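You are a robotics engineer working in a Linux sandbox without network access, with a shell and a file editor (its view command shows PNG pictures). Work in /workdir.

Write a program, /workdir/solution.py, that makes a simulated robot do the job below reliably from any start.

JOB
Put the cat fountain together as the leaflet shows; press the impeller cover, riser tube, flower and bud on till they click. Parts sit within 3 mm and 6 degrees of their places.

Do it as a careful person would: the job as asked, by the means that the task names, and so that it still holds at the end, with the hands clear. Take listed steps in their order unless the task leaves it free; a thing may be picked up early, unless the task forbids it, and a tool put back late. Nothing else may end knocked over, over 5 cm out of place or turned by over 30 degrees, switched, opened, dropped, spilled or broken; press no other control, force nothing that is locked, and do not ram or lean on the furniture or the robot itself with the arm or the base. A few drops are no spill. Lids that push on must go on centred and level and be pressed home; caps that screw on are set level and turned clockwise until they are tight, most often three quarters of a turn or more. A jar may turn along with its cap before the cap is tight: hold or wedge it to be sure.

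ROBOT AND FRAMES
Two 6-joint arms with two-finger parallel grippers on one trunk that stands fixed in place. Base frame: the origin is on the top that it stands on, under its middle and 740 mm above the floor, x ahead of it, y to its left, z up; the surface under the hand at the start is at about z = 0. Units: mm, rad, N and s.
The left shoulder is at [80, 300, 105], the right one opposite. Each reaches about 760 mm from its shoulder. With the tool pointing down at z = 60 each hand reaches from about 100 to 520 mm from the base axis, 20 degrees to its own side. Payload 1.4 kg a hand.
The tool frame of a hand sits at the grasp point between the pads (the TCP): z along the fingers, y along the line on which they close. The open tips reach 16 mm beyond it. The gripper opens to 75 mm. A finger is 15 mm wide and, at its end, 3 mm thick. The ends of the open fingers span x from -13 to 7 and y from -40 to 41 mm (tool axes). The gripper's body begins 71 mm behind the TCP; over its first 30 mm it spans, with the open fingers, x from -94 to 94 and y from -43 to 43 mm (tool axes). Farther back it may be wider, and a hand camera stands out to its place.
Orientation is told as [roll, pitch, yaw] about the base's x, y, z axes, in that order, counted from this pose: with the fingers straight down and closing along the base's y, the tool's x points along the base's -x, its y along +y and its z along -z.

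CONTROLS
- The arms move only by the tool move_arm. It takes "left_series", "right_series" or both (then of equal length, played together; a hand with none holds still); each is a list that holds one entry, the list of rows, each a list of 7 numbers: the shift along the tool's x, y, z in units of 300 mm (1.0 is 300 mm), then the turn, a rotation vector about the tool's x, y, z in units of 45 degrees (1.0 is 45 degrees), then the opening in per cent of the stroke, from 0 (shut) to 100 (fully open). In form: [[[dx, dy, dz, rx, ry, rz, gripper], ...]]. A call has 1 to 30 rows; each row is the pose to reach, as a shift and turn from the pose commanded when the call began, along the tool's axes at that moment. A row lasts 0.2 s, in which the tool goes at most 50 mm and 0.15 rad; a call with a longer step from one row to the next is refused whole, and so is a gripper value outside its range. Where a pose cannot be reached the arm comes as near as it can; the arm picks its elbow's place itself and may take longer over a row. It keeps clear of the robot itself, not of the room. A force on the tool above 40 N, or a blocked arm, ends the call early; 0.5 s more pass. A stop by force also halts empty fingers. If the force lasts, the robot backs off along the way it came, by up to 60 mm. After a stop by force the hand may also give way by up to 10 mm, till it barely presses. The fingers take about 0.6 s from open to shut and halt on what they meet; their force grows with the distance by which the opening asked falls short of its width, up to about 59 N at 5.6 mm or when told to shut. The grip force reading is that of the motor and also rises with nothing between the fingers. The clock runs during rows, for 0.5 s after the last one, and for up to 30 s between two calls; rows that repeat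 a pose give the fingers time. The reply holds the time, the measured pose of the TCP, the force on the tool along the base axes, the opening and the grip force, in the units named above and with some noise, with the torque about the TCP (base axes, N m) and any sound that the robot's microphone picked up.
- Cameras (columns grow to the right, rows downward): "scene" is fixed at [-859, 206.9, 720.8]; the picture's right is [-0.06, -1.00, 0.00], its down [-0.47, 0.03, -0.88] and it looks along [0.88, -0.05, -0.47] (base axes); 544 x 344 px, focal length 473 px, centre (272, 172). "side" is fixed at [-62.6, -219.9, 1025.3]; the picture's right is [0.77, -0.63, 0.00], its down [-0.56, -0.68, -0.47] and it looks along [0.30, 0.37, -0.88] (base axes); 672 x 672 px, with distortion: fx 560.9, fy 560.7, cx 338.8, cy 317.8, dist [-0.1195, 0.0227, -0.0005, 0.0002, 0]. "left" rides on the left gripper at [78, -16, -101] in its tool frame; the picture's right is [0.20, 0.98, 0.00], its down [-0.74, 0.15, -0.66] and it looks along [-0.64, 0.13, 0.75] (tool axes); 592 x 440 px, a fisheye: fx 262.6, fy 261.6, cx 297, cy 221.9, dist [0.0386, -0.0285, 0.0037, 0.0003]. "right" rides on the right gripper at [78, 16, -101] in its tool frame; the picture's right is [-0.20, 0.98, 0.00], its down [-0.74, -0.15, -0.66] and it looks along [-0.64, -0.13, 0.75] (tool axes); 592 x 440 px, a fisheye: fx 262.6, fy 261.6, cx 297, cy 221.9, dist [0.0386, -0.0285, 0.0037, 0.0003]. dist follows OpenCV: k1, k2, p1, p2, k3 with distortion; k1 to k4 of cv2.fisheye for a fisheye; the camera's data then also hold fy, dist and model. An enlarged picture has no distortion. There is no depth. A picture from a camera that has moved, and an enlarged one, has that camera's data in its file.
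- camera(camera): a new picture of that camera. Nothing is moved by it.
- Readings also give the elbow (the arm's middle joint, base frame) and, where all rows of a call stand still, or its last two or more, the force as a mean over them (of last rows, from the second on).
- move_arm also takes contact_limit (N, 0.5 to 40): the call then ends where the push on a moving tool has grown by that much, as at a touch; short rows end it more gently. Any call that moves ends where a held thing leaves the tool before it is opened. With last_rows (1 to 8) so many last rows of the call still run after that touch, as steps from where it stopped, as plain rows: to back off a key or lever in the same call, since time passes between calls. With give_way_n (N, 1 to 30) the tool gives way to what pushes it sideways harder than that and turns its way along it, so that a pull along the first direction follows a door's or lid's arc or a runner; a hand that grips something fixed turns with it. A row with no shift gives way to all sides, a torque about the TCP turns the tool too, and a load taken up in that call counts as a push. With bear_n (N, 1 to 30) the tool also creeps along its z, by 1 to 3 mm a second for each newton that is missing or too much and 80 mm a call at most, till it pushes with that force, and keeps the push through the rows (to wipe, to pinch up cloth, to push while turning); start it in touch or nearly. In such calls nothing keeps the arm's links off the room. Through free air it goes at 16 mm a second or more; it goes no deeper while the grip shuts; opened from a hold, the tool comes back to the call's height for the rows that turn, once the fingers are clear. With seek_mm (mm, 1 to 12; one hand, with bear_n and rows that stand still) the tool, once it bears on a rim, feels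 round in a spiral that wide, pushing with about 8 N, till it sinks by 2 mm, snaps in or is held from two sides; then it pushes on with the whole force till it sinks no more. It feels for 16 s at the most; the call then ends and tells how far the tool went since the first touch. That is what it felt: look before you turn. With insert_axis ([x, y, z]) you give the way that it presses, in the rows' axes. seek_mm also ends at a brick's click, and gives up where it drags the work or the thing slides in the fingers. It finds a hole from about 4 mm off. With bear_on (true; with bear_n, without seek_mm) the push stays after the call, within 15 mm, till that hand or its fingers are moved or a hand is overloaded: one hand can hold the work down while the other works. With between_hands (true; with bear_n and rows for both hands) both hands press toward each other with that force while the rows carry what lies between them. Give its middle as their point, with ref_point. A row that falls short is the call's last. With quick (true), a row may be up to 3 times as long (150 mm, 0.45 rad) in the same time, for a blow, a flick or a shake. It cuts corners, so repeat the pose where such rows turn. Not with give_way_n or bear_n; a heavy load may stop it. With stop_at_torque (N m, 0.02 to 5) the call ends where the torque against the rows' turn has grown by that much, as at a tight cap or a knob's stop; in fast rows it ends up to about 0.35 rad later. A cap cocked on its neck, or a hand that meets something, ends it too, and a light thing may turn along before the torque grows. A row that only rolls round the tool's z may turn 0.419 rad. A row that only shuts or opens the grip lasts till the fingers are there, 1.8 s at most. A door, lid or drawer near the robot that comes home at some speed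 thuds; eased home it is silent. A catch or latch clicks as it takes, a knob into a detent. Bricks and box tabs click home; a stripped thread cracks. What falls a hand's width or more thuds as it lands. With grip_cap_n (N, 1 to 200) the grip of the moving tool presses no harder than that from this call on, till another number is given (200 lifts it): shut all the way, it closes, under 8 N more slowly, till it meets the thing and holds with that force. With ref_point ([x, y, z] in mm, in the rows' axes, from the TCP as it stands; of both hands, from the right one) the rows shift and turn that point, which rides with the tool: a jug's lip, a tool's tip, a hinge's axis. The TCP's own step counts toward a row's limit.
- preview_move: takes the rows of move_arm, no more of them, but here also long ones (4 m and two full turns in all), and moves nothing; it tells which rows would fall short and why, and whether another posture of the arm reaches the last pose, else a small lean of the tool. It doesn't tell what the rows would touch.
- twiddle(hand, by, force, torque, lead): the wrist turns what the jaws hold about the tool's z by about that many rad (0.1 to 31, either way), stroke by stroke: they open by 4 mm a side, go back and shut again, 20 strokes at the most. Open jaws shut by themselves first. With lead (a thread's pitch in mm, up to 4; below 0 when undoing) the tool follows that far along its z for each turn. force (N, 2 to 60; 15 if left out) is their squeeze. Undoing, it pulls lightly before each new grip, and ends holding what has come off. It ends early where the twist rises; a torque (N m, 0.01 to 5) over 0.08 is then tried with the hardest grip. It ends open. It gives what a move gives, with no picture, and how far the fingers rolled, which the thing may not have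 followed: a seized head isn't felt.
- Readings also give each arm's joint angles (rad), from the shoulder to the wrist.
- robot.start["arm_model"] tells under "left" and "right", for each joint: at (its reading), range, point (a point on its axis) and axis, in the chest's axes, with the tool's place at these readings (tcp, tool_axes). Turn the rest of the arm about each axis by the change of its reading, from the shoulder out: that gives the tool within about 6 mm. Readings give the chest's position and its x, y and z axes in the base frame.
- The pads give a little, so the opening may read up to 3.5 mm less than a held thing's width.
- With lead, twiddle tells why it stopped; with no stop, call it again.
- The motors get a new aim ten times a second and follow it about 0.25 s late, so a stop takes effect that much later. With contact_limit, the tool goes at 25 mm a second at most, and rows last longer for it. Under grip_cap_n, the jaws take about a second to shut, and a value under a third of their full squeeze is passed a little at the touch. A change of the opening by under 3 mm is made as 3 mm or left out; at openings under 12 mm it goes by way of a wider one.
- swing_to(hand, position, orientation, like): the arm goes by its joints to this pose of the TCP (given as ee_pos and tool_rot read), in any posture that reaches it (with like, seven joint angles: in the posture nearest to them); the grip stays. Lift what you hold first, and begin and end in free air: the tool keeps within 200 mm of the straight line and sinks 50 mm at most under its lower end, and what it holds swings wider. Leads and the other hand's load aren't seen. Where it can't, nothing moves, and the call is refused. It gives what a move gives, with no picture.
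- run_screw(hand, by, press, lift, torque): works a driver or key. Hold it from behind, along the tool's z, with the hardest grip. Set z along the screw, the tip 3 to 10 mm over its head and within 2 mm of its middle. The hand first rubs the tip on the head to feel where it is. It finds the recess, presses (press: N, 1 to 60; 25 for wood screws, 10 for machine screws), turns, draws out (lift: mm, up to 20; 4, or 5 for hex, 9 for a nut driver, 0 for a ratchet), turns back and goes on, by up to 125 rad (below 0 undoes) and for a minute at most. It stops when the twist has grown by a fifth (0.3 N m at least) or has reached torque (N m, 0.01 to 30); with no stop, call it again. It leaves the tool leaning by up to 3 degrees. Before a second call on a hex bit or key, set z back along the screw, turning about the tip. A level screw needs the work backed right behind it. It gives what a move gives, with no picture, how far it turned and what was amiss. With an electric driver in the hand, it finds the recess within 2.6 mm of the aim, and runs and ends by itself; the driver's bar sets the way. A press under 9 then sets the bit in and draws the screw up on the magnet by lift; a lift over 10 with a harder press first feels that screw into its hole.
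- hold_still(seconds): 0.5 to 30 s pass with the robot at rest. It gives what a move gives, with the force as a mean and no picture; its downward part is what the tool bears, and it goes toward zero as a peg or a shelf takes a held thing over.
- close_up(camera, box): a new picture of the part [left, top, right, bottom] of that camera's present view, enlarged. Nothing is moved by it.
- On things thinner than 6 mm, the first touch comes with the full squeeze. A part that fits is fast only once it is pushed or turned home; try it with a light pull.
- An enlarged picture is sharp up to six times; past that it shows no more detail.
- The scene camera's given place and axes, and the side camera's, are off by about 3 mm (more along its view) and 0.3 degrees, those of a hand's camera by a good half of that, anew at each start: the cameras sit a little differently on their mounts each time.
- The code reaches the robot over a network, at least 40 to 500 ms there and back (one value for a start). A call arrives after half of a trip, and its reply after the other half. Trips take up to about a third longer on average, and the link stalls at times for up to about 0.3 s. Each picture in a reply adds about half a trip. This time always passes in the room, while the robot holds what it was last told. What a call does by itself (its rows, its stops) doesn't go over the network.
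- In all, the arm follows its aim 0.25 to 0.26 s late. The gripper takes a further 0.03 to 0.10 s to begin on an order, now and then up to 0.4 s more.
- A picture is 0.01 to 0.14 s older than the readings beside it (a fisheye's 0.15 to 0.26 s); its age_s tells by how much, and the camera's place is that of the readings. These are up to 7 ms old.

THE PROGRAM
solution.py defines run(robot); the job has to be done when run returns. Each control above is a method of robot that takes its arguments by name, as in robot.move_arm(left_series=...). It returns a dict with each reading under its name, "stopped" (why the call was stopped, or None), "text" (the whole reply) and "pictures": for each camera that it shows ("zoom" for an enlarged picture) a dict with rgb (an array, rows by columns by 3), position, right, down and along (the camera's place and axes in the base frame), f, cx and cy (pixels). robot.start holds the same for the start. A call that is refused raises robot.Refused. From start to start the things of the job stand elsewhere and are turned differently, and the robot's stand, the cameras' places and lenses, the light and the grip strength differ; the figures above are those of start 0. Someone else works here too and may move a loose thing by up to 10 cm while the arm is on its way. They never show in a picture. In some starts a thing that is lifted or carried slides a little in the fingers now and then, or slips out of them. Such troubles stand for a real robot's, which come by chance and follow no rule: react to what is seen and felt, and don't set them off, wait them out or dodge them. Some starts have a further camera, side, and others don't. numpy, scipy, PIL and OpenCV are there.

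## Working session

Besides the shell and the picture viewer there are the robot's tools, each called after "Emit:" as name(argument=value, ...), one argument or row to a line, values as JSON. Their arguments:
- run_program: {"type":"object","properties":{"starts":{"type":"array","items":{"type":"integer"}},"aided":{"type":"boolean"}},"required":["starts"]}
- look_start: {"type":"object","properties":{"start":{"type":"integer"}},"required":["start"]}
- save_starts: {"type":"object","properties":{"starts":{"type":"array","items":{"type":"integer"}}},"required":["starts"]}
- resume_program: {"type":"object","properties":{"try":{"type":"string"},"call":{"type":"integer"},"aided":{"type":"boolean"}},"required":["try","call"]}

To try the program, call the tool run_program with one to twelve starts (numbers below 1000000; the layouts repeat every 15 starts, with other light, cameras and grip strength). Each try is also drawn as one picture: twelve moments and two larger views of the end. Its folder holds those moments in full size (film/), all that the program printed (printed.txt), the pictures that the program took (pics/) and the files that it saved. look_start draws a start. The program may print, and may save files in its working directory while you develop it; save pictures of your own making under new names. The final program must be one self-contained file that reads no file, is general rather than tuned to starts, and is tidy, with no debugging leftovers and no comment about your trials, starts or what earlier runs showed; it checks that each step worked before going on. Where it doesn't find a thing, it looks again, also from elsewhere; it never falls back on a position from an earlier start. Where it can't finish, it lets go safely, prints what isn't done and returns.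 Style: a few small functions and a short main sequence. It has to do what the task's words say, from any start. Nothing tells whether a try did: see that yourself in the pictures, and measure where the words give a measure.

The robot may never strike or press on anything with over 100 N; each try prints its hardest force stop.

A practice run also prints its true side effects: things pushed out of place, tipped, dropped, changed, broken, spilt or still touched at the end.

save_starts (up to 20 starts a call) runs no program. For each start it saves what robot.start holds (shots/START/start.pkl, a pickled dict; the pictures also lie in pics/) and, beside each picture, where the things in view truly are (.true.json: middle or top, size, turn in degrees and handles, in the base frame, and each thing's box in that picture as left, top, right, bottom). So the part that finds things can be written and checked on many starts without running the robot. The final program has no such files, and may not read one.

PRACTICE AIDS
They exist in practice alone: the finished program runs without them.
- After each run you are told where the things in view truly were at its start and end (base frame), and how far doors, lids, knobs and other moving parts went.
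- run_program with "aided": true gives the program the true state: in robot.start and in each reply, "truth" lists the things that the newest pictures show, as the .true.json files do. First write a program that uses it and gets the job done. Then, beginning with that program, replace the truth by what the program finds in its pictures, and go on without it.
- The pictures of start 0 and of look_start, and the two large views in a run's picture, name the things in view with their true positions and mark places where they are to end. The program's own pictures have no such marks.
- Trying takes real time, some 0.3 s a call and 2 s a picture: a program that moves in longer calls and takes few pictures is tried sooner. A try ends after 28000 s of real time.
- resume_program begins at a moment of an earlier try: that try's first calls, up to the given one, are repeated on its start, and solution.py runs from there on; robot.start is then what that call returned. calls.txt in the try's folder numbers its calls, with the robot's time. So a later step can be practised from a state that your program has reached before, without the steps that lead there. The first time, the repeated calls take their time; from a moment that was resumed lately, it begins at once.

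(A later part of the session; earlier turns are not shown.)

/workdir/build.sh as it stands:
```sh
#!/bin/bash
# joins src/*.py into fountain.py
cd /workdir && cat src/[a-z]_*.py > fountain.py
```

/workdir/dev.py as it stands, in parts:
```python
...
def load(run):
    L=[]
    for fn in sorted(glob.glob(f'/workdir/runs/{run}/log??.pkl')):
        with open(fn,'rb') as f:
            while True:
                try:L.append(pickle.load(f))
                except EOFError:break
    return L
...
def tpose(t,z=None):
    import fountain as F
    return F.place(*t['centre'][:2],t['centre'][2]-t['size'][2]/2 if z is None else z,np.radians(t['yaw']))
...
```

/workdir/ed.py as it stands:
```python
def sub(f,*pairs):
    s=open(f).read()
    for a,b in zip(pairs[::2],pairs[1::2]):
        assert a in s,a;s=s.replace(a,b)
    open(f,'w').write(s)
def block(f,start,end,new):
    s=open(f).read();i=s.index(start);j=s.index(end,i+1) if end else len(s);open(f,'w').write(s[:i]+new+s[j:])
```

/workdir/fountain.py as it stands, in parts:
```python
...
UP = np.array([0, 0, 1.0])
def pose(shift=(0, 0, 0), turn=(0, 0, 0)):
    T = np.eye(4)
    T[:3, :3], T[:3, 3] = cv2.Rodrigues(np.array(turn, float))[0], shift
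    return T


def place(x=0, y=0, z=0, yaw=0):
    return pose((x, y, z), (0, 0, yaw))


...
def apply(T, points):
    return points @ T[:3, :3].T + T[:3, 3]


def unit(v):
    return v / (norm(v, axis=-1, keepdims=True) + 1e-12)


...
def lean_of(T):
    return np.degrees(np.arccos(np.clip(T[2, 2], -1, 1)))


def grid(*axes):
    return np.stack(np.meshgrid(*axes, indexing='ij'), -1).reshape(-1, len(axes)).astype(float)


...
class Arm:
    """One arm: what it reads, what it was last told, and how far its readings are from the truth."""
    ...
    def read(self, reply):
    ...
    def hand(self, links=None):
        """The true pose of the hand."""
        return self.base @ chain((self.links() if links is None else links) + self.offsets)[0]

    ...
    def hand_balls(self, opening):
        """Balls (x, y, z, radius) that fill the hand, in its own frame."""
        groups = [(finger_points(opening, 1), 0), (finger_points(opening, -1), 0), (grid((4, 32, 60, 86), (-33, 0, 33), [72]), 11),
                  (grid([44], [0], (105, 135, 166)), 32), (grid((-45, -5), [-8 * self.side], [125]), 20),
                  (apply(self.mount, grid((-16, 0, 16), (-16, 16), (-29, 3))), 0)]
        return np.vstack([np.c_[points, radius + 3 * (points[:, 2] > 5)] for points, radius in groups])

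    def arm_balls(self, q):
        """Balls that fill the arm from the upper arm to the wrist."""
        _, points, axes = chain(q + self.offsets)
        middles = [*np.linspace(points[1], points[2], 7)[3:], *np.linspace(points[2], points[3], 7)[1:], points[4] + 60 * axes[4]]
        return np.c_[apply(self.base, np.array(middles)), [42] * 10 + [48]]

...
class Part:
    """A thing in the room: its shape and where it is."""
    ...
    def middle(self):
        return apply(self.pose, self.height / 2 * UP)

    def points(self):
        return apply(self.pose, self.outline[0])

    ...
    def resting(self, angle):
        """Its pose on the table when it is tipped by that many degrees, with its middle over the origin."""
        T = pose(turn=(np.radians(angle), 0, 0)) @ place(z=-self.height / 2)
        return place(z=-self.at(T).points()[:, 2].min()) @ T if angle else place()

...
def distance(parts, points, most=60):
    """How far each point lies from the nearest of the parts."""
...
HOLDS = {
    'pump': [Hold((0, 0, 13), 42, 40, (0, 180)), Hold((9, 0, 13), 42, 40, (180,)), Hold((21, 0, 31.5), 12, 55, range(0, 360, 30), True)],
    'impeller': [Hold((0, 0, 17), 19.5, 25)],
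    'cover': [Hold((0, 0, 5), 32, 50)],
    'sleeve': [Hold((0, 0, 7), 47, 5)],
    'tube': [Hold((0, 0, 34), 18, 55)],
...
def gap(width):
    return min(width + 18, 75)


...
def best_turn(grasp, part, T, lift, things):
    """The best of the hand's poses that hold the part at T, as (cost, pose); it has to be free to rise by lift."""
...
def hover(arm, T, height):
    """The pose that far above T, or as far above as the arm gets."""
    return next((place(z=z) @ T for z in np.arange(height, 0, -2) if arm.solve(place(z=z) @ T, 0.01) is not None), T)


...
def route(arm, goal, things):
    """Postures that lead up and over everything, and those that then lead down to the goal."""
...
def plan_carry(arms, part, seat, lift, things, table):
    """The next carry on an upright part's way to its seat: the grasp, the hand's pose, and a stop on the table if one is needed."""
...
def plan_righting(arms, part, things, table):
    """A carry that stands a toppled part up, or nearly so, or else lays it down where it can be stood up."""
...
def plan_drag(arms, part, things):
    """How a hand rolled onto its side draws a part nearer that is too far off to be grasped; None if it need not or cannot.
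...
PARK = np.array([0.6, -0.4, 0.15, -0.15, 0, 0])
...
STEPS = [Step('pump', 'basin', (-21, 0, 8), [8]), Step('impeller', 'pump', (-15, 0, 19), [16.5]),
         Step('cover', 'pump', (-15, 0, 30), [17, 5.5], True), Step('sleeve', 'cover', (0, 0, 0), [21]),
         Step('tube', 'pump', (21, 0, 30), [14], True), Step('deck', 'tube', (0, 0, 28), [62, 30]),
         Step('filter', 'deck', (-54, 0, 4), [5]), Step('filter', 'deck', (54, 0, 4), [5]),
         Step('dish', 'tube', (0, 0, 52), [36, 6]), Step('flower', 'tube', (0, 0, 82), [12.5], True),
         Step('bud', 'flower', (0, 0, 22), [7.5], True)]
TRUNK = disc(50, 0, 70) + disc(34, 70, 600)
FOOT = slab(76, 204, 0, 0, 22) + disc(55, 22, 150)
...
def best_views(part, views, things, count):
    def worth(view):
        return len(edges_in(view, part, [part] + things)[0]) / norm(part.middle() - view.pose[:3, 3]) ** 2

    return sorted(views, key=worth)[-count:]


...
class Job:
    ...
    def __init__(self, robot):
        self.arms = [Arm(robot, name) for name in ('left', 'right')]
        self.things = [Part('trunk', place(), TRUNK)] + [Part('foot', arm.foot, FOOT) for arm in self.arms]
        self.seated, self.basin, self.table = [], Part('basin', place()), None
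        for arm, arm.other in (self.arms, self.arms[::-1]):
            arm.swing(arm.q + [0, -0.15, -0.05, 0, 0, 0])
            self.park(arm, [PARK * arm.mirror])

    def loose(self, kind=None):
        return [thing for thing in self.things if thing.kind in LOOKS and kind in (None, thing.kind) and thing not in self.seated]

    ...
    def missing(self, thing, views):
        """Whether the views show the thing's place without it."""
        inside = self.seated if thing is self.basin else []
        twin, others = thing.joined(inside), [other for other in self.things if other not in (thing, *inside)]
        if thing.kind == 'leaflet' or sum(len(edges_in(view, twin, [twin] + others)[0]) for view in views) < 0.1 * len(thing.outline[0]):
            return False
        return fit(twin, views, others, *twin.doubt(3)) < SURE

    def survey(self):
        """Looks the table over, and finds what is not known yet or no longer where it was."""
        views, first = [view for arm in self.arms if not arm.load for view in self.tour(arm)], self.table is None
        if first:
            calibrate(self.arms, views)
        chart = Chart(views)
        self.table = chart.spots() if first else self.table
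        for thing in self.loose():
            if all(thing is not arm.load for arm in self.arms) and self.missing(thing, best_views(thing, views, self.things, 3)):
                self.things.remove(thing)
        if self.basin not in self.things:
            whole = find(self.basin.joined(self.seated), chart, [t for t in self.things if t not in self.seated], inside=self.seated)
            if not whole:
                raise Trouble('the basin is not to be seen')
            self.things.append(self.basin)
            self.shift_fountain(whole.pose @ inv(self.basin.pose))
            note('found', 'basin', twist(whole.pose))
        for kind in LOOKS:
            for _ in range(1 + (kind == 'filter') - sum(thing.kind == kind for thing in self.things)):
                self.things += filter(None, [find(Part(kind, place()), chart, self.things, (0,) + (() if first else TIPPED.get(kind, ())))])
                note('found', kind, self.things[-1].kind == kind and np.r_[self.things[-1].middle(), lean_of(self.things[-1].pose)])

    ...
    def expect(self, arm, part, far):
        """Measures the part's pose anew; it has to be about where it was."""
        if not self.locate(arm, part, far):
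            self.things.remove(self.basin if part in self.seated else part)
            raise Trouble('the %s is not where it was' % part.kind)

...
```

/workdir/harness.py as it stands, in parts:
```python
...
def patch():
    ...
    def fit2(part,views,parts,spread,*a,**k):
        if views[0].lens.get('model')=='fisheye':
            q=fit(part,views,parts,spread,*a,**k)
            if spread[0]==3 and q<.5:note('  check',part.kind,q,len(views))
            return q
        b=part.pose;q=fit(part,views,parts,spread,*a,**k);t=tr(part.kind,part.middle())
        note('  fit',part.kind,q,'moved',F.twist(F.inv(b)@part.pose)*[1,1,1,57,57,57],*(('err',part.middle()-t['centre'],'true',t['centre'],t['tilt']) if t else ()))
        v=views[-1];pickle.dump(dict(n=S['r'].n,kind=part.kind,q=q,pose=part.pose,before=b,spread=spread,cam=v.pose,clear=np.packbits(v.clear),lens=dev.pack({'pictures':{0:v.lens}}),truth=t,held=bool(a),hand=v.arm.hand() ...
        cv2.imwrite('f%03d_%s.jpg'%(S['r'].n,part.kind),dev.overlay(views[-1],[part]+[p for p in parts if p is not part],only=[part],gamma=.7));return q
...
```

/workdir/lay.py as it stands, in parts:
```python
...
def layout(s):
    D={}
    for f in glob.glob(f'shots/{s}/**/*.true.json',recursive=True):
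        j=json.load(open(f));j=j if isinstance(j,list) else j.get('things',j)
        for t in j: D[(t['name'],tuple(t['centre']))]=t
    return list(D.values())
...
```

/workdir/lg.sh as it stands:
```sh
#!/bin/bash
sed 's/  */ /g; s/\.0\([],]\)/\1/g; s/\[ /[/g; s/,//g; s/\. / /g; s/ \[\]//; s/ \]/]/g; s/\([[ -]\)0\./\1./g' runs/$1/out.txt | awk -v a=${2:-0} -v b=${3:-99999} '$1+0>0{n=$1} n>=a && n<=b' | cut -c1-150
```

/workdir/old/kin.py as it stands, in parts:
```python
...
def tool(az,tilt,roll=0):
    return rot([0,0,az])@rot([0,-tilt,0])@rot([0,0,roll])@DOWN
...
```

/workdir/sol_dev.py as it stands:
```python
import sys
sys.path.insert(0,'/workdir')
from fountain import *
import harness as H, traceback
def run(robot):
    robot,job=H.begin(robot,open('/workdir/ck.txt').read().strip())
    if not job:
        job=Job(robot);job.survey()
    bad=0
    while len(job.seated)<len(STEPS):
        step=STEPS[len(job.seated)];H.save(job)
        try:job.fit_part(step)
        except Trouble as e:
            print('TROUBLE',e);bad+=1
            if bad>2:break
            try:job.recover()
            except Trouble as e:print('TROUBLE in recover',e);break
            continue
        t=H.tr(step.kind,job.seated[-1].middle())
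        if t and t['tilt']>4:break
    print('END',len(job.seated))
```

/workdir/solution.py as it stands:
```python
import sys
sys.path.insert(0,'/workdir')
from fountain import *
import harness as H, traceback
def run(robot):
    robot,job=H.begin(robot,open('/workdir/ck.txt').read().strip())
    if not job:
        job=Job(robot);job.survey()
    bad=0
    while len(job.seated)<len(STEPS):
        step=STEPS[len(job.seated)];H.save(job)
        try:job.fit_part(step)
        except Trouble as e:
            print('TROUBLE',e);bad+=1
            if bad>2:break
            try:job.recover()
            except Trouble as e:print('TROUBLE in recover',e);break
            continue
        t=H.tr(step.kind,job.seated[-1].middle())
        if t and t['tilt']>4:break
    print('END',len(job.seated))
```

```bash
cd /workdir && python - <<'E'
from ed import *
sub('src/g_act.py',"self.seated, self.basin, self.table = [], Part('basin', place()), None","self.basin, self.seated, self.lost, self.table = Part('basin', place()), [], None, None",
'''        for thing in self.loose():
            if all(thing is not arm.load for arm in self.arms) and self.missing(thing, best_views(thing, views, self.things, 3)):
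                self.things.remove(thing)
''','''        for thing in self.loose():
            held = thing in [arm.load for arm in self.arms]
            if thing is self.lost or not held and self.missing(thing, best_views(thing, views, self.things, 3)):
                self.things.remove(thing)
        self.lost = None
''',"self.things.remove(self.basin if part in self.seated else part)","self.lost = self.basin if part in self.seated else part")
E
./build.sh
cat > tp.py <<'E'
import sys,time,pickle,dev,lay
from fountain import *
class R:pass
def scene(s):
    r=R();r.start=pickle.load(open(f'shots/{s}/start.pkl','rb'));arms=[Arm(r,n) for n in('left','right')]
    for a,b in(arms,arms[::-1]):
        a.other=b;goto(a,PARK*a.mirror);B=a.hand_balls(75);a.parked=np.vstack([np.c_[apply(a.hand(),B[:,:3]),B[:,3]],a.arm_balls(a.q)])
    P=[Part(dev.NAMES[t['name']],dev.tpose(t)) for t in lay.layout(s)]+[Part('trunk',place(),TRUNK)]+[Part('foot',a.foot,FOOT) for a in arms]
    for p in P:
        if p.kind=='leaflet':p.pose=p.pose@place(yaw=np.pi/2)@p.resting(90)
    return arms,P,grid(np.arange(120,560,24),np.arange(-500,501,24),[0])
def goto(a,q):a.q=a.aim=a.trailing=q
def go(a,T,P):goto(a.other,PARK*a.other.mirror);goto(a,sum(route(a,T,P),[])[-1])
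if __name__=='__main__':
  for s in map(int,sys.argv[1:]):
    arms,P,table=scene(s);done=[];out=[];t0=time.time()
    for st in STEPS:
        for p in P:
            w=p.kind in HOLDS and p not in done and plan_drag(arms,p,P)
            if w:
                a,H,op,en,pull=w;a.grip=a.opening=op;go(a,pose(en+15*UP+20*unit(pull))@H,P);out.append('DRAG %s %d %d'%(p.kind,lean_of(H),norm(pull)));p.pose=pose(pull)@p.pose
        p=next((p for p in P if p.kind==st.kind and p not in done),None)
        if p is None: out.append(st.kind+' unseen');continue
        done.append(p);seat=next(h for h in P if h.kind==st.host).pose@pose(st.seat);o=st.kind[:2]+':'
        try:
            for _ in range(3):
                g,H,stop=plan_carry(arms,p,seat,st.gates[0]+20,P,table);a=g.arm;o+='%s%d'%(a.name[0].upper(),round(lean_of(g.pose)))
                a.grip=a.opening=gap(g.width);go(a,hover(a,H,35),P);a.load=p;a.held=inv(H)@p.pose;a.grip=a.opening=g.width
                T,l=(seat,st.gates[0]+10) if stop is None else (stop,30)
                c,H=best_turn(g,p,T,l,P);go(a,place(z=l)@H,P);a.load=None;p.pose=T
                if stop is None:break
                o+='>'
        except Trouble as e: o+='!!'+str(e)
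        for a in arms:a.load=None
        p.pose=seat;out.append(o)
    print(s,' '.join(out),'%.0fs'%(time.time()-t0),flush=True)
E
export OMP_NUM_THREADS=1; (python tp.py 0 2 4 6 8 10 12 14 > /tmp/a.txt 2>&1 & python tp.py 1 3 5 7 9 11 13 > /tmp/b.txt 2>&1; wait); cat /tmp/a.txt /tmp/b.txt
```

```text
0 DRAG flower 56 120 pu:L40>L6 im:L6 co:L18 sl:L40>L0 tu:L18 de:L6 fi:R18 fi:R6>L0 di:L6 fl:L40>L12 bu:R0>L12 31s
2 pu:L12 im:R24>L6 co:L12 sl:L12 tu:L24 de:L6 fi:L18 fi:R6>L6 di:L6 fl:L32 bu:R18>L12 22s
4 pu:L6 im:L18 co:L0 sl:L32>L0 tu:L12 de:L6 fi:R18>L0 fi:R12>L6 di:L6 fl:L18 bu:R6>L12 26s
6 pu:L12 im:L10 co:L0 sl:L0 tu:R18 de:L6 fi:R24 fi:R6 di:R18 fl:L12 bu:R24 11s
8 DRAG sleeve 56 141 pu:L40>L12 im:L32 co:L12 sl:L40>L12 tu:L12 de:L12 fi:L32 fi:R0>L6 di:L12 fl:L40>L12 bu:L32 25s
10 DRAG flower 59 159 pu:L32 im:R24 co:L24 sl:L46>L0 tu:L12 de:L12 fi:L6 fi:L12 di:L12 fl:L40>L12 bu:L20 18s
12 pu:L12>L6 im:R12 co:L6 sl:L6 tu:R12 de:L6 fi:R18 fi:R6 di:L18 fl:L12 bu:R20 13s
14 DRAG flower 56 96 pu:L32>L6 im:L24 co:L12 sl:L50>L0 tu:L18 de:L12 fi:L6 fi:R10>L12 di:L12 fl:L40>L12 bu:L12 23s
1 pu:L12 im:L6 co:L40>L12 sl:L18 tu:L0 de:L32 fi:R0>L6 fi:L18 di:L6 fl:L40>L12 bu:L20 19s
3 pu:L12>R12 im:L0 co:L10 sl:L0 tu:R18 de:L6 fi:R24 fi:R24 di:L6 fl:L12 bu:R24 15s
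5 pu:L12 im:L0 co:L0 sl:L10 tu:L12 de:L6 fi:R10>L0 fi:R18 di:L6 fl:L12 bu:L24 16s
7 pu:R24>R6 im:R6 co:R6 sl:L6>R0 tu:R12 de:R6 fi:R46>R0 fi:R12 di:R6 fl:L32>R12 bu:R18 22s
9 pu:L6 im:R12 co:L0 sl:L24 tu:L18 de:L12 fi:R18 fi:R18 di:L12 fl:L50>L12 bu:R30 17s
11 pu:L12 im:R12 co:L12 sl:L12 tu:R12 de:L6 fi:L12 fi:R12 di:L18 fl:L12 bu:R24 11s
13 pu:L12>L12 im:L6 co:L18 sl:L12 tu:L0 de:L6 fi:L46>L6 fi:R32>L6 di:L6 fl:L12 bu:L24 20s
```

```bash
cd /workdir
cat > tr.py <<'E'
from tp import *
rng=np.random.default_rng(int(sys.argv[1]))
for kind,ang in [('impeller',78)]*4+[('tube',90)]*3+[('flower',47),('flower',155),('cover',90),('cover',180),('bud',90),('sleeve',90),('pump',90),('impeller',180)]:
    s=rng.integers(15);arms,P,table=scene(s);p=next(p for p in P if p.kind==kind);t0=time.time()
    while True:
        T=place(*(p.middle()[:2]+rng.normal(size=2)*50),0,rng.random()*6.3)@p.resting(ang)
        if distance([o for o in P if o is not p],p.at(T).points()).min()>5:break
    p.pose=T;o='%s%d r%d:'%(kind,ang,min(norm((a.foot-T)[:2,3]) for a in arms))
    try:
        for _ in range(4):
            g,H,stop=plan_righting(arms,p,P,table);a=g.arm;o+=' %s%d/%d>%d'%(a.name[0].upper(),round(lean_of(g.pose)),lean_of(H),lean_of(stop))
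            a.grip=a.opening=gap(g.width);go(a,hover(a,H,35),P);a.load=p;a.held=inv(H)@p.pose;a.grip=a.opening=g.width
            c,H=best_turn(g,p,stop,30,P);go(a,hover(a,H,30),P);a.load=None;p.pose=stop;o+='(%d)'%c
            if lean_of(stop)<25:break
    except Trouble as e:o+=' !!'+str(e)
    print(o,'%.0fs'%(time.time()-t0),flush=True)
E
export OMP_NUM_THREADS=1; (timeout 550 python tr.py 0 > /tmp/a.txt 2>&1 & timeout 550 python tr.py 1 > /tmp/b.txt 2>&1; wait); cat /tmp/a.txt /tmp/b.txt
```

```text
impeller78 r345: R46/32>0(1) 2s
impeller78 r391: R70/8>78(2) R53/25>0(9) 6s
impeller78 r364: R32/45>0(2) 2s
impeller78 r440: R46/32>0(1) 2s
tube90 r463: R90/0>90(1) R46/44>0(5) 3s
tube90 r314: R90/0>90(1) L46/44>0(12) 6s
tube90 r317: R90/0>90(1) R46/44>0(5) 4s
flower47 r641: L0/47>0(1) 1s
flower155 r796: !!there is no way to stand the flower up 0s
cover90 r575: L46/45>19(2) 1s
cover180 r123: !!there is no way to stand the cover up 3s
bud90 r550: R70/24>20(12) 3s
sleeve90 r582: L46/51>19(2) 2s
pump90 r516: !!there is no way to stand the pump up 0s
impeller180 r360: !!there is no way to stand the impeller up 0s
impeller78 r497: R39/39>0(8) 2s
impeller78 r508: !!there is no way to stand the impeller up 0s
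impeller78 r400: L70/16>78(1) L39/39>0(8) 5s
impeller78 r545: L39/39>0(9) 1s
tube90 r255: L46/44>0(6) 1s
tube90 r314: !!there is no way to stand the tube up 0s
tube90 r552: L53/37>90(1) L46/44>0(5) 9s
flower47 r643: L0/47>0(2) 1s
flower155 r428: !!there is no way to stand the flower up 0s
cover90 r405: R46/44>19(2) 2s
cover180 r451: !!there is no way to stand the cover up 4s
bud90 r354: R46/44>19(2) 2s
sleeve90 r658: !!there is no way to stand the sleeve up 0s
pump90 r169: !!there is no way to stand the pump up 0s
impeller180 r452: !!there is no way to stand the impeller up 2s
```

```bash
cd /workdir && sed -i 's/if bad>2:break/if bad>3:break/' sol_dev.py && cp sol_dev.py solution.py && python -c "
import ast;ast.parse(open('fountain.py').read())"; python -m pyflakes fountain.py 2>/dev/null; sed -i 's/held=bool(a)/held=spread[1]==1/' harness.py
```

```text
(no output)
```

Emit:
run_program(
  starts=[45,53,55,59,57,61,63,67],
  aided=true,
)

```text
start 45: the program ran to its end; ended at 546 s after 236 calls; force stops 0; side effects: none; picture: runs/029_start45/film.png
truly, at the start (base frame, mm): fountain basin middle [325.0, 162.0, 48.0], turned 81.0 degrees; fountain pump middle [599.0, 182.0, 22.0], turned -67.0 degrees; pump impeller middle [403.0, 12.0, 14.0], turned 173.0 degrees; sponge sleeve middle [678.0, 407.0, 12.0], turned -2.0 degrees; filter deck middle [503.0, 331.0, 11.0], turned -130.0 degrees; carbon filter middle [205.0, -207.0, 8.0], turned 1.0 degrees; carbon filter middle [-3.0, -149.0, 8.0], turned 156.0 degrees; drinking dish middle [141.0, -64.0, 13.0], turned -135.0 degrees; impeller cover middle [496.0, 84.0, 11.0], turned -98.0 degrees; riser tube middle [273.0, -149.0, 53.0], turned -123.0 degrees; flower spout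 middle [763.0, 460.0, 15.0], turned -174.0 degrees; flower bud middle [217.0, -287.0, 9.0], turned -126.0 degrees; drying stand middle [290.0, -122.0, 12.0], turned -123.0 degrees; leaflet middle [652.0, -2.0, 133.0], turned -143.0 degrees
truly, at the end (base frame, mm): fountain basin middle [325.0, 162.0, 48.0], turned 81.0 degrees; fountain pump middle [599.0, 182.0, 22.0], turned -67.0 degrees; pump impeller middle [403.0, 12.0, 14.0], turned 173.0 degrees; sponge sleeve middle [678.0, 407.0, 12.0], turned -2.0 degrees; filter deck middle [503.0, 331.0, 11.0], turned -130.0 degrees; carbon filter middle [205.0, -207.0, 8.0], turned 1.0 degrees; carbon filter middle [-3.0, -149.0, 8.0], turned 156.0 degrees; drinking dish middle [141.0, -64.0, 13.0], turned -135.0 degrees; impeller cover middle [496.0, 84.0, 11.0], turned -98.0 degrees; riser tube middle [273.0, -149.0, 53.0], turned -123.0 degrees; flower spout middle [827.0, 478.0, 15.0], turned -180.0 degrees; flower bud middle [217.0, -287.0, 9.0], turned -126.0 degrees; drying stand middle [290.0, -122.0, 12.0], turned -123.0 degrees

start 53: the program ran to its end; ended at 467 s after 208 calls; force stops 0; side effects: none; picture: runs/029_start53/film.png
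truly, at the start (base frame, mm): fountain basin middle [385.0, 182.0, 48.0], turned -139.0 degrees; fountain pump middle [612.0, 215.0, 22.0], turned -29.0 degrees; pump impeller middle [597.0, 145.0, 14.0], turned -48.0 degrees; sponge sleeve middle [757.0, 545.0, 12.0], turned -78.0 degrees; filter deck middle [475.0, 426.0, 11.0], turned -13.0 degrees; carbon filter middle [190.0, -246.0, 8.0], turned 149.0 degrees; carbon filter middle [19.0, -167.0, 8.0], turned -153.0 degrees; drinking dish middle [167.0, 64.0, 13.0], turned -140.0 degrees; impeller cover middle [488.0, 71.0, 11.0], turned 22.0 degrees; riser tube middle [280.0, -81.0, 53.0], turned -132.0 degrees; flower bud middle [538.0, 22.0, 9.0], turned 156.0 degrees; drying stand middle [302.0, -58.0, 12.0], turned -132.0 degrees; leaflet middle [745.0, 29.0, 133.0], turned -136.0 degrees
truly, at the end (base frame, mm): fountain basin middle [385.0, 182.0, 48.0], turned -139.0 degrees; fountain pump middle [612.0, 215.0, 22.0], turned -29.0 degrees; pump impeller middle [597.0, 145.0, 14.0], turned -48.0 degrees; sponge sleeve middle [724.0, 525.0, 24.0], turned -46.0 degrees; filter deck middle [475.0, 426.0, 11.0], turned -13.0 degrees; carbon filter middle [190.0, -246.0, 8.0], turned 149.0 degrees; carbon filter middle [19.0, -167.0, 8.0], turned -153.0 degrees; drinking dish middle [167.0, 64.0, 13.0], turned -140.0 degrees; impeller cover middle [488.0, 71.0, 11.0], turned 22.0 degrees; riser tube middle [280.0, -81.0, 53.0], turned -132.0 degrees; flower spout middle [614.0, 503.0, 15.0], turned 128.0 degrees; flower bud middle [538.0, 22.0, 9.0], turned 156.0 degrees; drying stand middle [302.0, -58.0, 12.0], turned -132.0 degrees

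start 55: the program ran to its end; ended at 613 s after 250 calls; force stops 0; side effects: cf pump is still touched; picture: runs/029_start55/film.png
truly, at the start (base frame, mm): fountain basin middle [394.0, 152.0, 48.0], turned 36.0 degrees; fountain pump middle [587.0, 516.0, 22.0], turned 19.0 degrees; pump impeller middle [476.0, -51.0, 14.0], turned -90.0 degrees; sponge sleeve middle [719.0, 282.0, 12.0], turned 148.0 degrees; filter deck middle [454.0, 403.0, 11.0], turned -64.0 degrees; carbon filter middle [137.0, -77.0, 8.0], turned 152.0 degrees; carbon filter middle [199.0, -146.0, 8.0], turned -84.0 degrees; drinking dish middle [216.0, 29.0, 13.0], turned -49.0 degrees; impeller cover middle [596.0, 272.0, 11.0], turned 107.0 degrees; riser tube middle [314.0, -87.0, 53.0], turned -136.0 degrees; flower spout middle [818.0, 459.0, 15.0], turned 116.0 degrees; flower bud middle [48.0, -75.0, 9.0], turned -84.0 degrees; drying stand middle [337.0, -64.0, 12.0], turned -136.0 degrees; leaflet middle [747.0, 53.0, 133.0], turned -135.0 degrees
truly, at the end (base frame, mm): fountain basin middle [394.0, 152.0, 48.0], turned 36.0 degrees; fountain pump middle [374.0, 142.0, 54.0], turned 36.0 degrees; pump impeller middle [476.0, -51.0, 14.0], turned -90.0 degrees; sponge sleeve middle [719.0, 282.0, 12.0], turned 148.0 degrees; filter deck middle [454.0, 403.0, 11.0], turned -64.0 degrees; carbon filter middle [137.0, -77.0, 8.0], turned 152.0 degrees; carbon filter middle [199.0, -146.0, 8.0], turned -84.0 degrees; drinking dish middle [216.0, 29.0, 13.0], turned -49.0 degrees; impeller cover middle [596.0, 272.0, 11.0], turned 107.0 degrees; riser tube middle [314.0, -87.0, 53.0], turned -136.0 degrees; flower spout middle [840.0, 471.0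, 15.0], turned 111.0 degrees; flower bud middle [48.0, -75.0, 9.0], turned -84.0 degrees; drying stand middle [337.0, -64.0, 12.0], turned -136.0 degrees; leaflet middle [747.0, 53.0, 133.0], turned -135.0 degrees

start 59: the program ran to its end; ended at 551 s after 222 calls; force stops 0; side effects: none; picture: runs/029_start59/film.png
truly, at the start (base frame, mm): fountain basin middle [423.0, 232.0, 48.0], turned 47.0 degrees; fountain pump middle [608.0, 254.0, 22.0], turned 52.0 degrees; pump impeller middle [419.0, -102.0, 14.0], turned 82.0 degrees; sponge sleeve middle [727.0, 289.0, 12.0], turned -167.0 degrees; filter deck middle [477.0, 519.0, 11.0], turned -171.0 degrees; carbon filter middle [155.0, -137.0, 8.0], turned -175.0 degrees; carbon filter middle [397.0, -247.0, 8.0], turned -1.0 degrees; drinking dish middle [244.0, 56.0, 13.0], turned -120.0 degrees; impeller cover middle [497.0, 95.0, 11.0], turned 87.0 degrees; riser tube middle [337.0, -78.0, 53.0], turned -123.0 degrees; flower spout middle [749.0, 479.0, 15.0], turned 50.0 degrees; flower bud middle [108.0, 122.0, 9.0], turned -136.0 degrees; drying stand middle [355.0, -51.0, 12.0], turned -123.0 degrees; leaflet middle [689.0, 3.0, 133.0], turned -132.0 degrees
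truly, at the end (base frame, mm): fountain basin middle [423.0, 232.0, 48.0], turned 47.0 degrees; fountain pump middle [608.0, 254.0, 22.0], turned 52.0 degrees; pump impeller middle [419.0, -102.0, 14.0], turned 82.0 degrees; sponge sleeve middle [727.0, 289.0, 12.0], turned -167.0 degrees; filter deck middle [477.0, 519.0, 11.0], turned -171.0 degrees; carbon filter middle [155.0, -137.0, 8.0], turned -175.0 degrees; carbon filter middle [397.0, -247.0, 8.0], turned -1.0 degrees; drinking dish middle [244.0, 56.0, 13.0], turned -120.0 degrees; impeller cover middle [497.0, 95.0, 11.0], turned 87.0 degrees; riser tube middle [337.0, -78.0, 53.0], turned -123.0 degrees; flower spout middle [812.0, 501.0, 19.0], turned 50.0 degrees; flower bud middle [108.0, 122.0, 9.0], turned -136.0 degrees; drying stand middle [355.0, -51.0, 12.0], turned -123.0 degrees

start 57: the program ran to its end; ended at 626 s after 278 calls; force stops 0; side effects: none; picture: runs/029_start57/film.png
truly, at the start (base frame, mm): fountain basin middle [245.0, 77.0, 48.0], turned -82.0 degrees; fountain pump middle [402.0, 139.0, 22.0], turned -170.0 degrees; pump impeller middle [410.0, -300.0, 14.0], turned -119.0 degrees; sponge sleeve middle [500.0, 409.0, 12.0], turned -25.0 degrees; filter deck middle [228.0, 346.0, 11.0], turned -82.0 degrees; carbon filter middle [422.0, -440.0, 8.0], turned 4.0 degrees; carbon filter middle [505.0, -228.0, 8.0], turned 75.0 degrees; drinking dish middle [245.0, -156.0, 13.0], turned -101.0 degrees; impeller cover middle [458.0, 522.0, 11.0], turned 170.0 degrees; riser tube middle [384.0, -177.0, 53.0], turned -109.0 degrees; flower spout middle [432.0, 318.0, 15.0], turned -74.0 degrees; flower bud middle [138.0, -364.0, 9.0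], turned -7.0 degrees; drying stand middle [395.0, -147.0, 12.0], turned -109.0 degrees; leaflet middle [600.0, 40.0, 133.0], turned -99.0 degrees
truly, at the end (base frame, mm): fountain basin middle [245.0, 77.0, 48.0], turned -82.0 degrees; fountain pump middle [241.0, 98.0, 30.0], turned -82.0 degrees; pump impeller middle [239.0, 113.0, 41.0], turned -113.0 degrees; sponge sleeve middle [500.0, 409.0, 12.0], turned -25.0 degrees; filter deck middle [228.0, 346.0, 11.0], turned -82.0 degrees; carbon filter middle [422.0, -440.0, 8.0], turned 4.0 degrees; carbon filter middle [505.0, -228.0, 8.0], turned 75.0 degrees; drinking dish middle [245.0, -156.0, 13.0], turned -101.0 degrees; impeller cover middle [437.0, 573.0, 11.0], turned 170.0 degrees; riser tube middle [384.0, -177.0, 53.0], turned -109.0 degrees; flower spout middle [432.0, 318.0, 15.0], turned -74.0 degrees; flower bud middle [138.0, -364.0, 9.0], turned -7.0 degrees; drying stand middle [395.0, -147.0, 12.0], turned -109.0 degrees

start 61: the program ran to its end; ended at 700 s after 352 calls; force stops 0; side effects: none; picture: runs/029_start61/film.png
truly, at the start (base frame, mm): fountain basin middle [314.0, 284.0, 48.0], turned 146.0 degrees; fountain pump middle [552.0, 226.0, 22.0], turned 173.0 degrees; pump impeller middle [87.0, -39.0, 14.0], turned -170.0 degrees; sponge sleeve middle [565.0, 337.0, 12.0], turned -45.0 degrees; filter deck middle [582.0, 535.0, 11.0], turned -145.0 degrees; carbon filter middle [323.0, -210.0, 8.0], turned 81.0 degrees; carbon filter middle [169.0, -203.0, 8.0], turned 122.0 degrees; drinking dish middle [194.0, 95.0, 13.0], turned -146.0 degrees; impeller cover middle [672.0, 436.0, 11.0], turned 4.0 degrees; riser tube middle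 [347.0, 36.0, 53.0], turned -137.0 degrees; flower spout middle [667.0, 331.0, 15.0], turned 114.0 degrees; flower bud middle [46.0, -127.0, 9.0], turned -147.0 degrees; drying stand middle [370.0, 58.0, 12.0], turned -137.0 degrees; leaflet middle [616.0, 40.0, 133.0], turned -132.0 degrees
truly, at the end (base frame, mm): fountain basin middle [314.0, 284.0, 48.0], turned 146.0 degrees; fountain pump middle [332.0, 272.0, 30.0], turned 145.0 degrees; pump impeller middle [344.0, 264.0, 41.0], turned -140.0 degrees; sponge sleeve middle [319.0, 224.0, 34.0], turned -7.0 degrees; filter deck middle [582.0, 535.0, 11.0], turned -145.0 degrees; carbon filter middle [323.0, -210.0, 8.0], turned 81.0 degrees; carbon filter middle [169.0, -203.0, 8.0], turned 122.0 degrees; drinking dish middle [194.0, 95.0, 13.0], turned -146.0 degrees; impeller cover middle [344.0, 264.0, 49.0], turned -50.0 degrees; riser tube middle [347.0, 36.0, 53.0], turned -137.0 degrees; flower spout middle [667.0, 331.0, 15.0], turned 114.0 degrees; flower bud middle [46.0, -127.0, 9.0], turned -147.0 degrees; drying stand middle [370.0, 58.0, 12.0], turned -137.0 degrees

start 63: the program ran to its end; ended at 734 s after 413 calls; force stops 0; side effects: cf deck is still touched; picture: runs/029_start63/film.png
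truly, at the start (base frame, mm): fountain basin middle [231.0, 143.0, 48.0], turned -1.0 degrees; fountain pump middle [429.0, 106.0, 22.0], turned 95.0 degrees; pump impeller middle [422.0, 211.0, 14.0], turned 131.0 degrees; sponge sleeve middle [343.0, 558.0, 12.0], turned -5.0 degrees; filter deck middle [300.0, 386.0, 11.0], turned -86.0 degrees; carbon filter middle [527.0, -46.0, 8.0], turned -74.0 degrees; carbon filter middle [509.0, -184.0, 8.0], turned -79.0 degrees; drinking dish middle [256.0, -113.0, 13.0], turned -100.0 degrees; impeller cover middle [176.0, 279.0, 11.0], turned 29.0 degrees; riser tube middle [411.0, -107.0, 53.0], turned -96.0 degrees; flower spout middle [173.0, 593.0, 15.0], turned 30.0 degrees; flower bud middle [498.0, -328.0, 9.0], turned -49.0 degrees; leaflet middle [609.0, 269.0, 133.0], turned -92.0 degrees; drying stand middle [414.0, -75.0, 12.0], turned -96.0 degrees
truly, at the end (base frame, mm): fountain basin middle [231.0, 143.0, 48.0], turned -1.0 degrees; fountain pump middle [210.0, 143.0, 30.0], turned -1.0 degrees; pump impeller middle [195.0, 143.0, 41.0], turned -165.0 degrees; sponge sleeve middle [195.0, 143.0, 50.0], turned -70.0 degrees; filter deck middle [232.0, 55.0, 169.0], turned 180.0 degrees; carbon filter middle [527.0, -46.0, 8.0], turned -74.0 degrees; carbon filter middle [509.0, -184.0, 8.0], turned -79.0 degrees; drinking dish middle [256.0, -113.0, 13.0], turned -100.0 degrees; impeller cover middle [195.0, 143.0, 49.0], turned -16.0 degrees; riser tube middle [231.0, 142.0, 85.0], turned -51.0 degrees; flower spout middle [173.0, 593.0, 15.0], turned 30.0 degrees; flower bud middle [498.0, -328.0, 9.0], turned -49.0 degrees; drying stand middle [414.0, -75.0, 12.0], turned -96.0 degrees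; leaflet middle [609.0, 269.0, 133.0], turned -92.0 degrees

start 67: the program ran to its end; ended at 777 s after 379 calls; force stops 0; side effects: cf sponge is still touched; picture: runs/029_start67/film.png
truly, at the start (base frame, mm): fountain basin middle [328.0, -218.0, 48.0], turned 26.0 degrees; fountain pump middle [510.0, -12.0, 22.0], turned -155.0 degrees; pump impeller middle [500.0, -221.0, 14.0], turned 151.0 degrees; sponge sleeve middle [319.0, 238.0, 12.0], turned 58.0 degrees; filter deck middle [189.0, 30.0, 11.0], turned 153.0 degrees; carbon filter middle [585.0, -669.0, 8.0], turned -15.0 degrees; carbon filter middle [525.0, -334.0, 8.0], turned 152.0 degrees; drinking dish middle [212.0, -467.0, 13.0], turned 77.0 degrees; impeller cover middle [372.0, 43.0, 11.0], turned -140.0 degrees; riser tube middle [456.0, -486.0, 53.0], turned -52.0 degrees; flower spout middle [588.0, 147.0, 15.0], turned 129.0 degrees; flower bud middle [422.0, -641.0, 9.0], turned -5.0 degrees; drying stand middle [437.0, -460.0, 12.0], turned -52.0 degrees
truly, at the end (base frame, mm): fountain basin middle [328.0, -218.0, 48.0], turned 26.0 degrees; fountain pump middle [309.0, -227.0, 30.0], turned 26.0 degrees; pump impeller middle [295.0, -233.0, 41.0], turned 121.0 degrees; sponge sleeve middle [266.0, -80.0, 12.0], turned 82.0 degrees; filter deck middle [208.0, 89.0, 11.0], turned 153.0 degrees; carbon filter middle [585.0, -669.0, 8.0], turned -15.0 degrees; carbon filter middle [525.0, -334.0, 8.0], turned 152.0 degrees; drinking dish middle [212.0, -467.0, 13.0], turned 77.0 degrees; impeller cover middle [295.0, -233.0, 49.0], turned -114.0 degrees; riser tube middle [456.0, -486.0, 53.0], turned -52.0 degrees; flower spout middle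 [588.0, 147.0, 15.0], turned 129.0 degrees; flower bud middle [422.0, -641.0, 9.0], turned -5.0 degrees; leaflet middle [680.0, -136.0, 133.0], turned -89.0 degrees; drying stand middle [437.0, -460.0, 12.0], turned -52.0 degrees
```

```bash
cd /workdir && cat > sm.sh <<'E'
#!/bin/bash
# one line per try: steps and troubles
for d in runs/$1*; do r=$(basename $d); echo -n "${r#*start}: "; ./lg.sh $r | grep -E "==|TROUBLE|END" | sed 's/ == / /; s/ False//; s/ left / L/; s/ right / R/; s/\.0//; s/ \[.*\]/>/; s/TROUBLE/!!/; s/stopped in row.*left the tool.*/DROP/; s/ the / /g' | tr '\n' ';'; echo; done
E
chmod +x sm.sh; ./sm.sh 029; ./lg.sh 029_start45 47 70;./lg.sh 029_start53 47 70; ./lg.sh 029_start57 47 150 | grep -v -E "dip|sink|held"
```

```text
45: 46 drag flower L56>;!! flower is not where it was;105 drag flower L56>;!! flower is not where it was;164 drag flower L56>;!! flower is not where it was;223 drag flower L60>;!! flower is not where it was;END 0;
53: 46 drag sleeve L60>;!! sleeve is not where it was;107 drag sleeve L60>;!! sleeve is not where it was;156 drag sleeve L60>;!! sleeve is not where it was;205 drag sleeve L60>;!! sleeve is not where it was;END 0;
55: 46 drag flower L60>;!! flower is not where it was;105 drag flower L63>;!! stopped in row 2 (left hand): held thing Lthe tool; commanded pose is now measured one;160 drag flower L63>;!! Larm does not reach;213 pump L32;!! pump did not sit in its place;END 0;
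57: 46 pump L18>;68 pump L6;104 impeller R12;139 cover L;!! cover is not where it was;!! there is no way to stand cover up;!! there is no way to stand cover up;!! there is no way to stand cover up;END 2;
59: 46 drag flower L56>;!! flower is not where it was;105 drag flower L56>;!! stopped in row 5 (left hand): held thing Lthe tool; commanded pose is now measured one;162 drag flower L56>;!! flower is not where it was;212 drag flower L56>;!! stopped in row 5 (left hand): held thing Lthe tool; commanded pose is now measured one;END 0;
61: 46 pump L12;80 impeller L;117 cover L40>;138 cover L12;178 sleeve L18;!! stopped in row 8 (left hand): held thing Lthe tool; commanded pose is now measured one;!! sleeve is not to be seen;!! sleeve is not to be seen;!! sleeve is not to be seen;END 3;
63: 46 pump L;79 impeller L;113 cover L10;156 sleeve L;!! sleeve did not sit in its place;226 sleeve L;255 tube R18;298 deck L6;!! dish is not where it was;348 deck L6;!! dish is not where it was;398 deck L6;!! dish is not where it was;END 5;
67: 46 pump R24>;71 pump R6;110 impeller R6;143 cover R6;185 sleeve L6>;207 sleeve R6;!! deck is not where it was;257 sleeve R6;!! sleeve did not sit in its place;320 sleeve R;!! sleeve did not sit in its place;!! in recover stopped in row 7 (right hand): held thing Lthe tool; commanded pose is now measured one;END 3;
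50 fit flower .66 moved [-.8 -2.2 -.9 .2 -.3 -.2] err [0 -2.7 -2.1] true [763 460 15] 0
52 fit flower .6 moved [-.4 1 .3 .4 -.2 .2] err [-.1 -1.7 -1.7] true [763 460 15] 0
53 drag from [-.6 2.5 6.1]
56 dragged .0 [-.6 -1.9 -11.2]
59 fit flower .06 moved [-26.5 -2.6 -1.6 0 -.1 -12.2] err [-153.6 38 -3.3] true [773 459 15] 0
TROUBLE the flower is not where it was
51 fit sleeve .82 moved [-2.8 -.2 -1.8 0 -.4 .2] err [.3 .9 1] true [757 545 12] 0
53 fit sleeve .78 moved [-.4 .3 -.4 -.1 -.4 0] err [-.1 1.2 .6] true [757 545 12] 0
54 drag from [.9 -1.6 5.4]
57 dragged .0 [-1.6 4 -11.7]
60 fit sleeve .12 moved [-11.8 -8.1 -0 0 -0 -.1] err [-75.8 -94.6 -11.4] true [724 525 24] 90
TROUBLE the sleeve is not where it was
50 fit pump .76 moved [1.2 -.8 -.3 0 .2 -.2] err [-.7 1.3 .3] true [402 139 22] 0
52 fit pump .03 moved [.1 -.1 -.3 0 -0 -0] err [-.7 1.4 -.1] true [402 139 22] 0
55 at [.5 .2 -.4]
56 gripped 41.8
62 fit pump .66 moved [.2 -.9 .7 0 .1 -.1] err [1.7 1.4 .8] true [407 178 51] 0
68 == pump left 6.0 False
73 fit pump .77 moved [-2.4 1.9 .4 -.2 -.1 0] err [-.5 -1.3 .4] true [405 180 22] 0
75 fit pump .78 moved [.2 .3 -.1 -.2 -.1 .1] err [-.7 -1 .3] true [405 180 22] 0
80 at [.4 -.3 -.4]
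81 gripped 41.8
87 fit pump .71 moved [-.2 1 .6 -.4 -0 -0] err [1.3 1.6 .2] true [242 99 76] 0
88 fit basin .72 moved [-.3 .9 .6 .2 -.2 0] err [1.4 1 -.2] true [245 77 48] 0
91 fit pump .7 moved [-.3 -.2 -.2 -.1 .2 0] err [1.6 1.1 1.1] true [242 98 39] 0
92 fit basin .67 moved [-.2 -.4 .1 -.2 -.2 -.2] err [1.3 1.1 -.1] true [245 77 48] 0
103 fit pump .69 moved [.5 .1 .2 -0 -.1 -0] err [.8 1.3 .8] true [242 98 30] 0
103 off [-.6 -.6 1 .2 0 -0]
104 == impeller right 12.0 False
110 fit impeller .81 moved [-.3 -.2 -1.4 -.2 -.4 -1] err [-.1 -.4 .1] true [410 -300 14] 0
112 fit impeller .82 moved [.2 -0 -.4 -.1 -.1 0] err [.2 -.5 -.3] true [410 -300 14] 0
115 at [.7 -.2 .6]
116 gripped 18.7
121 fit impeller .76 moved [1.6 -.1 .6 .3 -1.9 -.1] err [.5 -.6 -1.8] true [242 113 101] 1
122 fit pump .75 moved [1.6 -1.7 -2.1 .3 -.2 0] err [-.8 -.5 -1.2] true [242 98 30] 0
125 fit impeller .78 moved [-1 -.1 -.1 0 1.5 -0] err [.1 -.2 -.9] true [237 111 58] 2
126 fit pump .74 moved [-.4 .2 1.1 .4 -.2 -.1] err [-.7 -.1 -.2] true [242 98 30] 0
138 fit impeller .88 moved [-.1 1.4 .4 -.2 -.6 .1] err [-.3 0 -1.1] true [239 113 41] 0
138 off [-.5 .3 -.9 -0 -.2 0]
139 == cover left .0 False
145 fit cover .04 moved [1.6 -12.6 .6 0 -0 59.3] err [24.4 -61.7 -.5] true [437 573 11] 0
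TROUBLE the cover is not where it was
```

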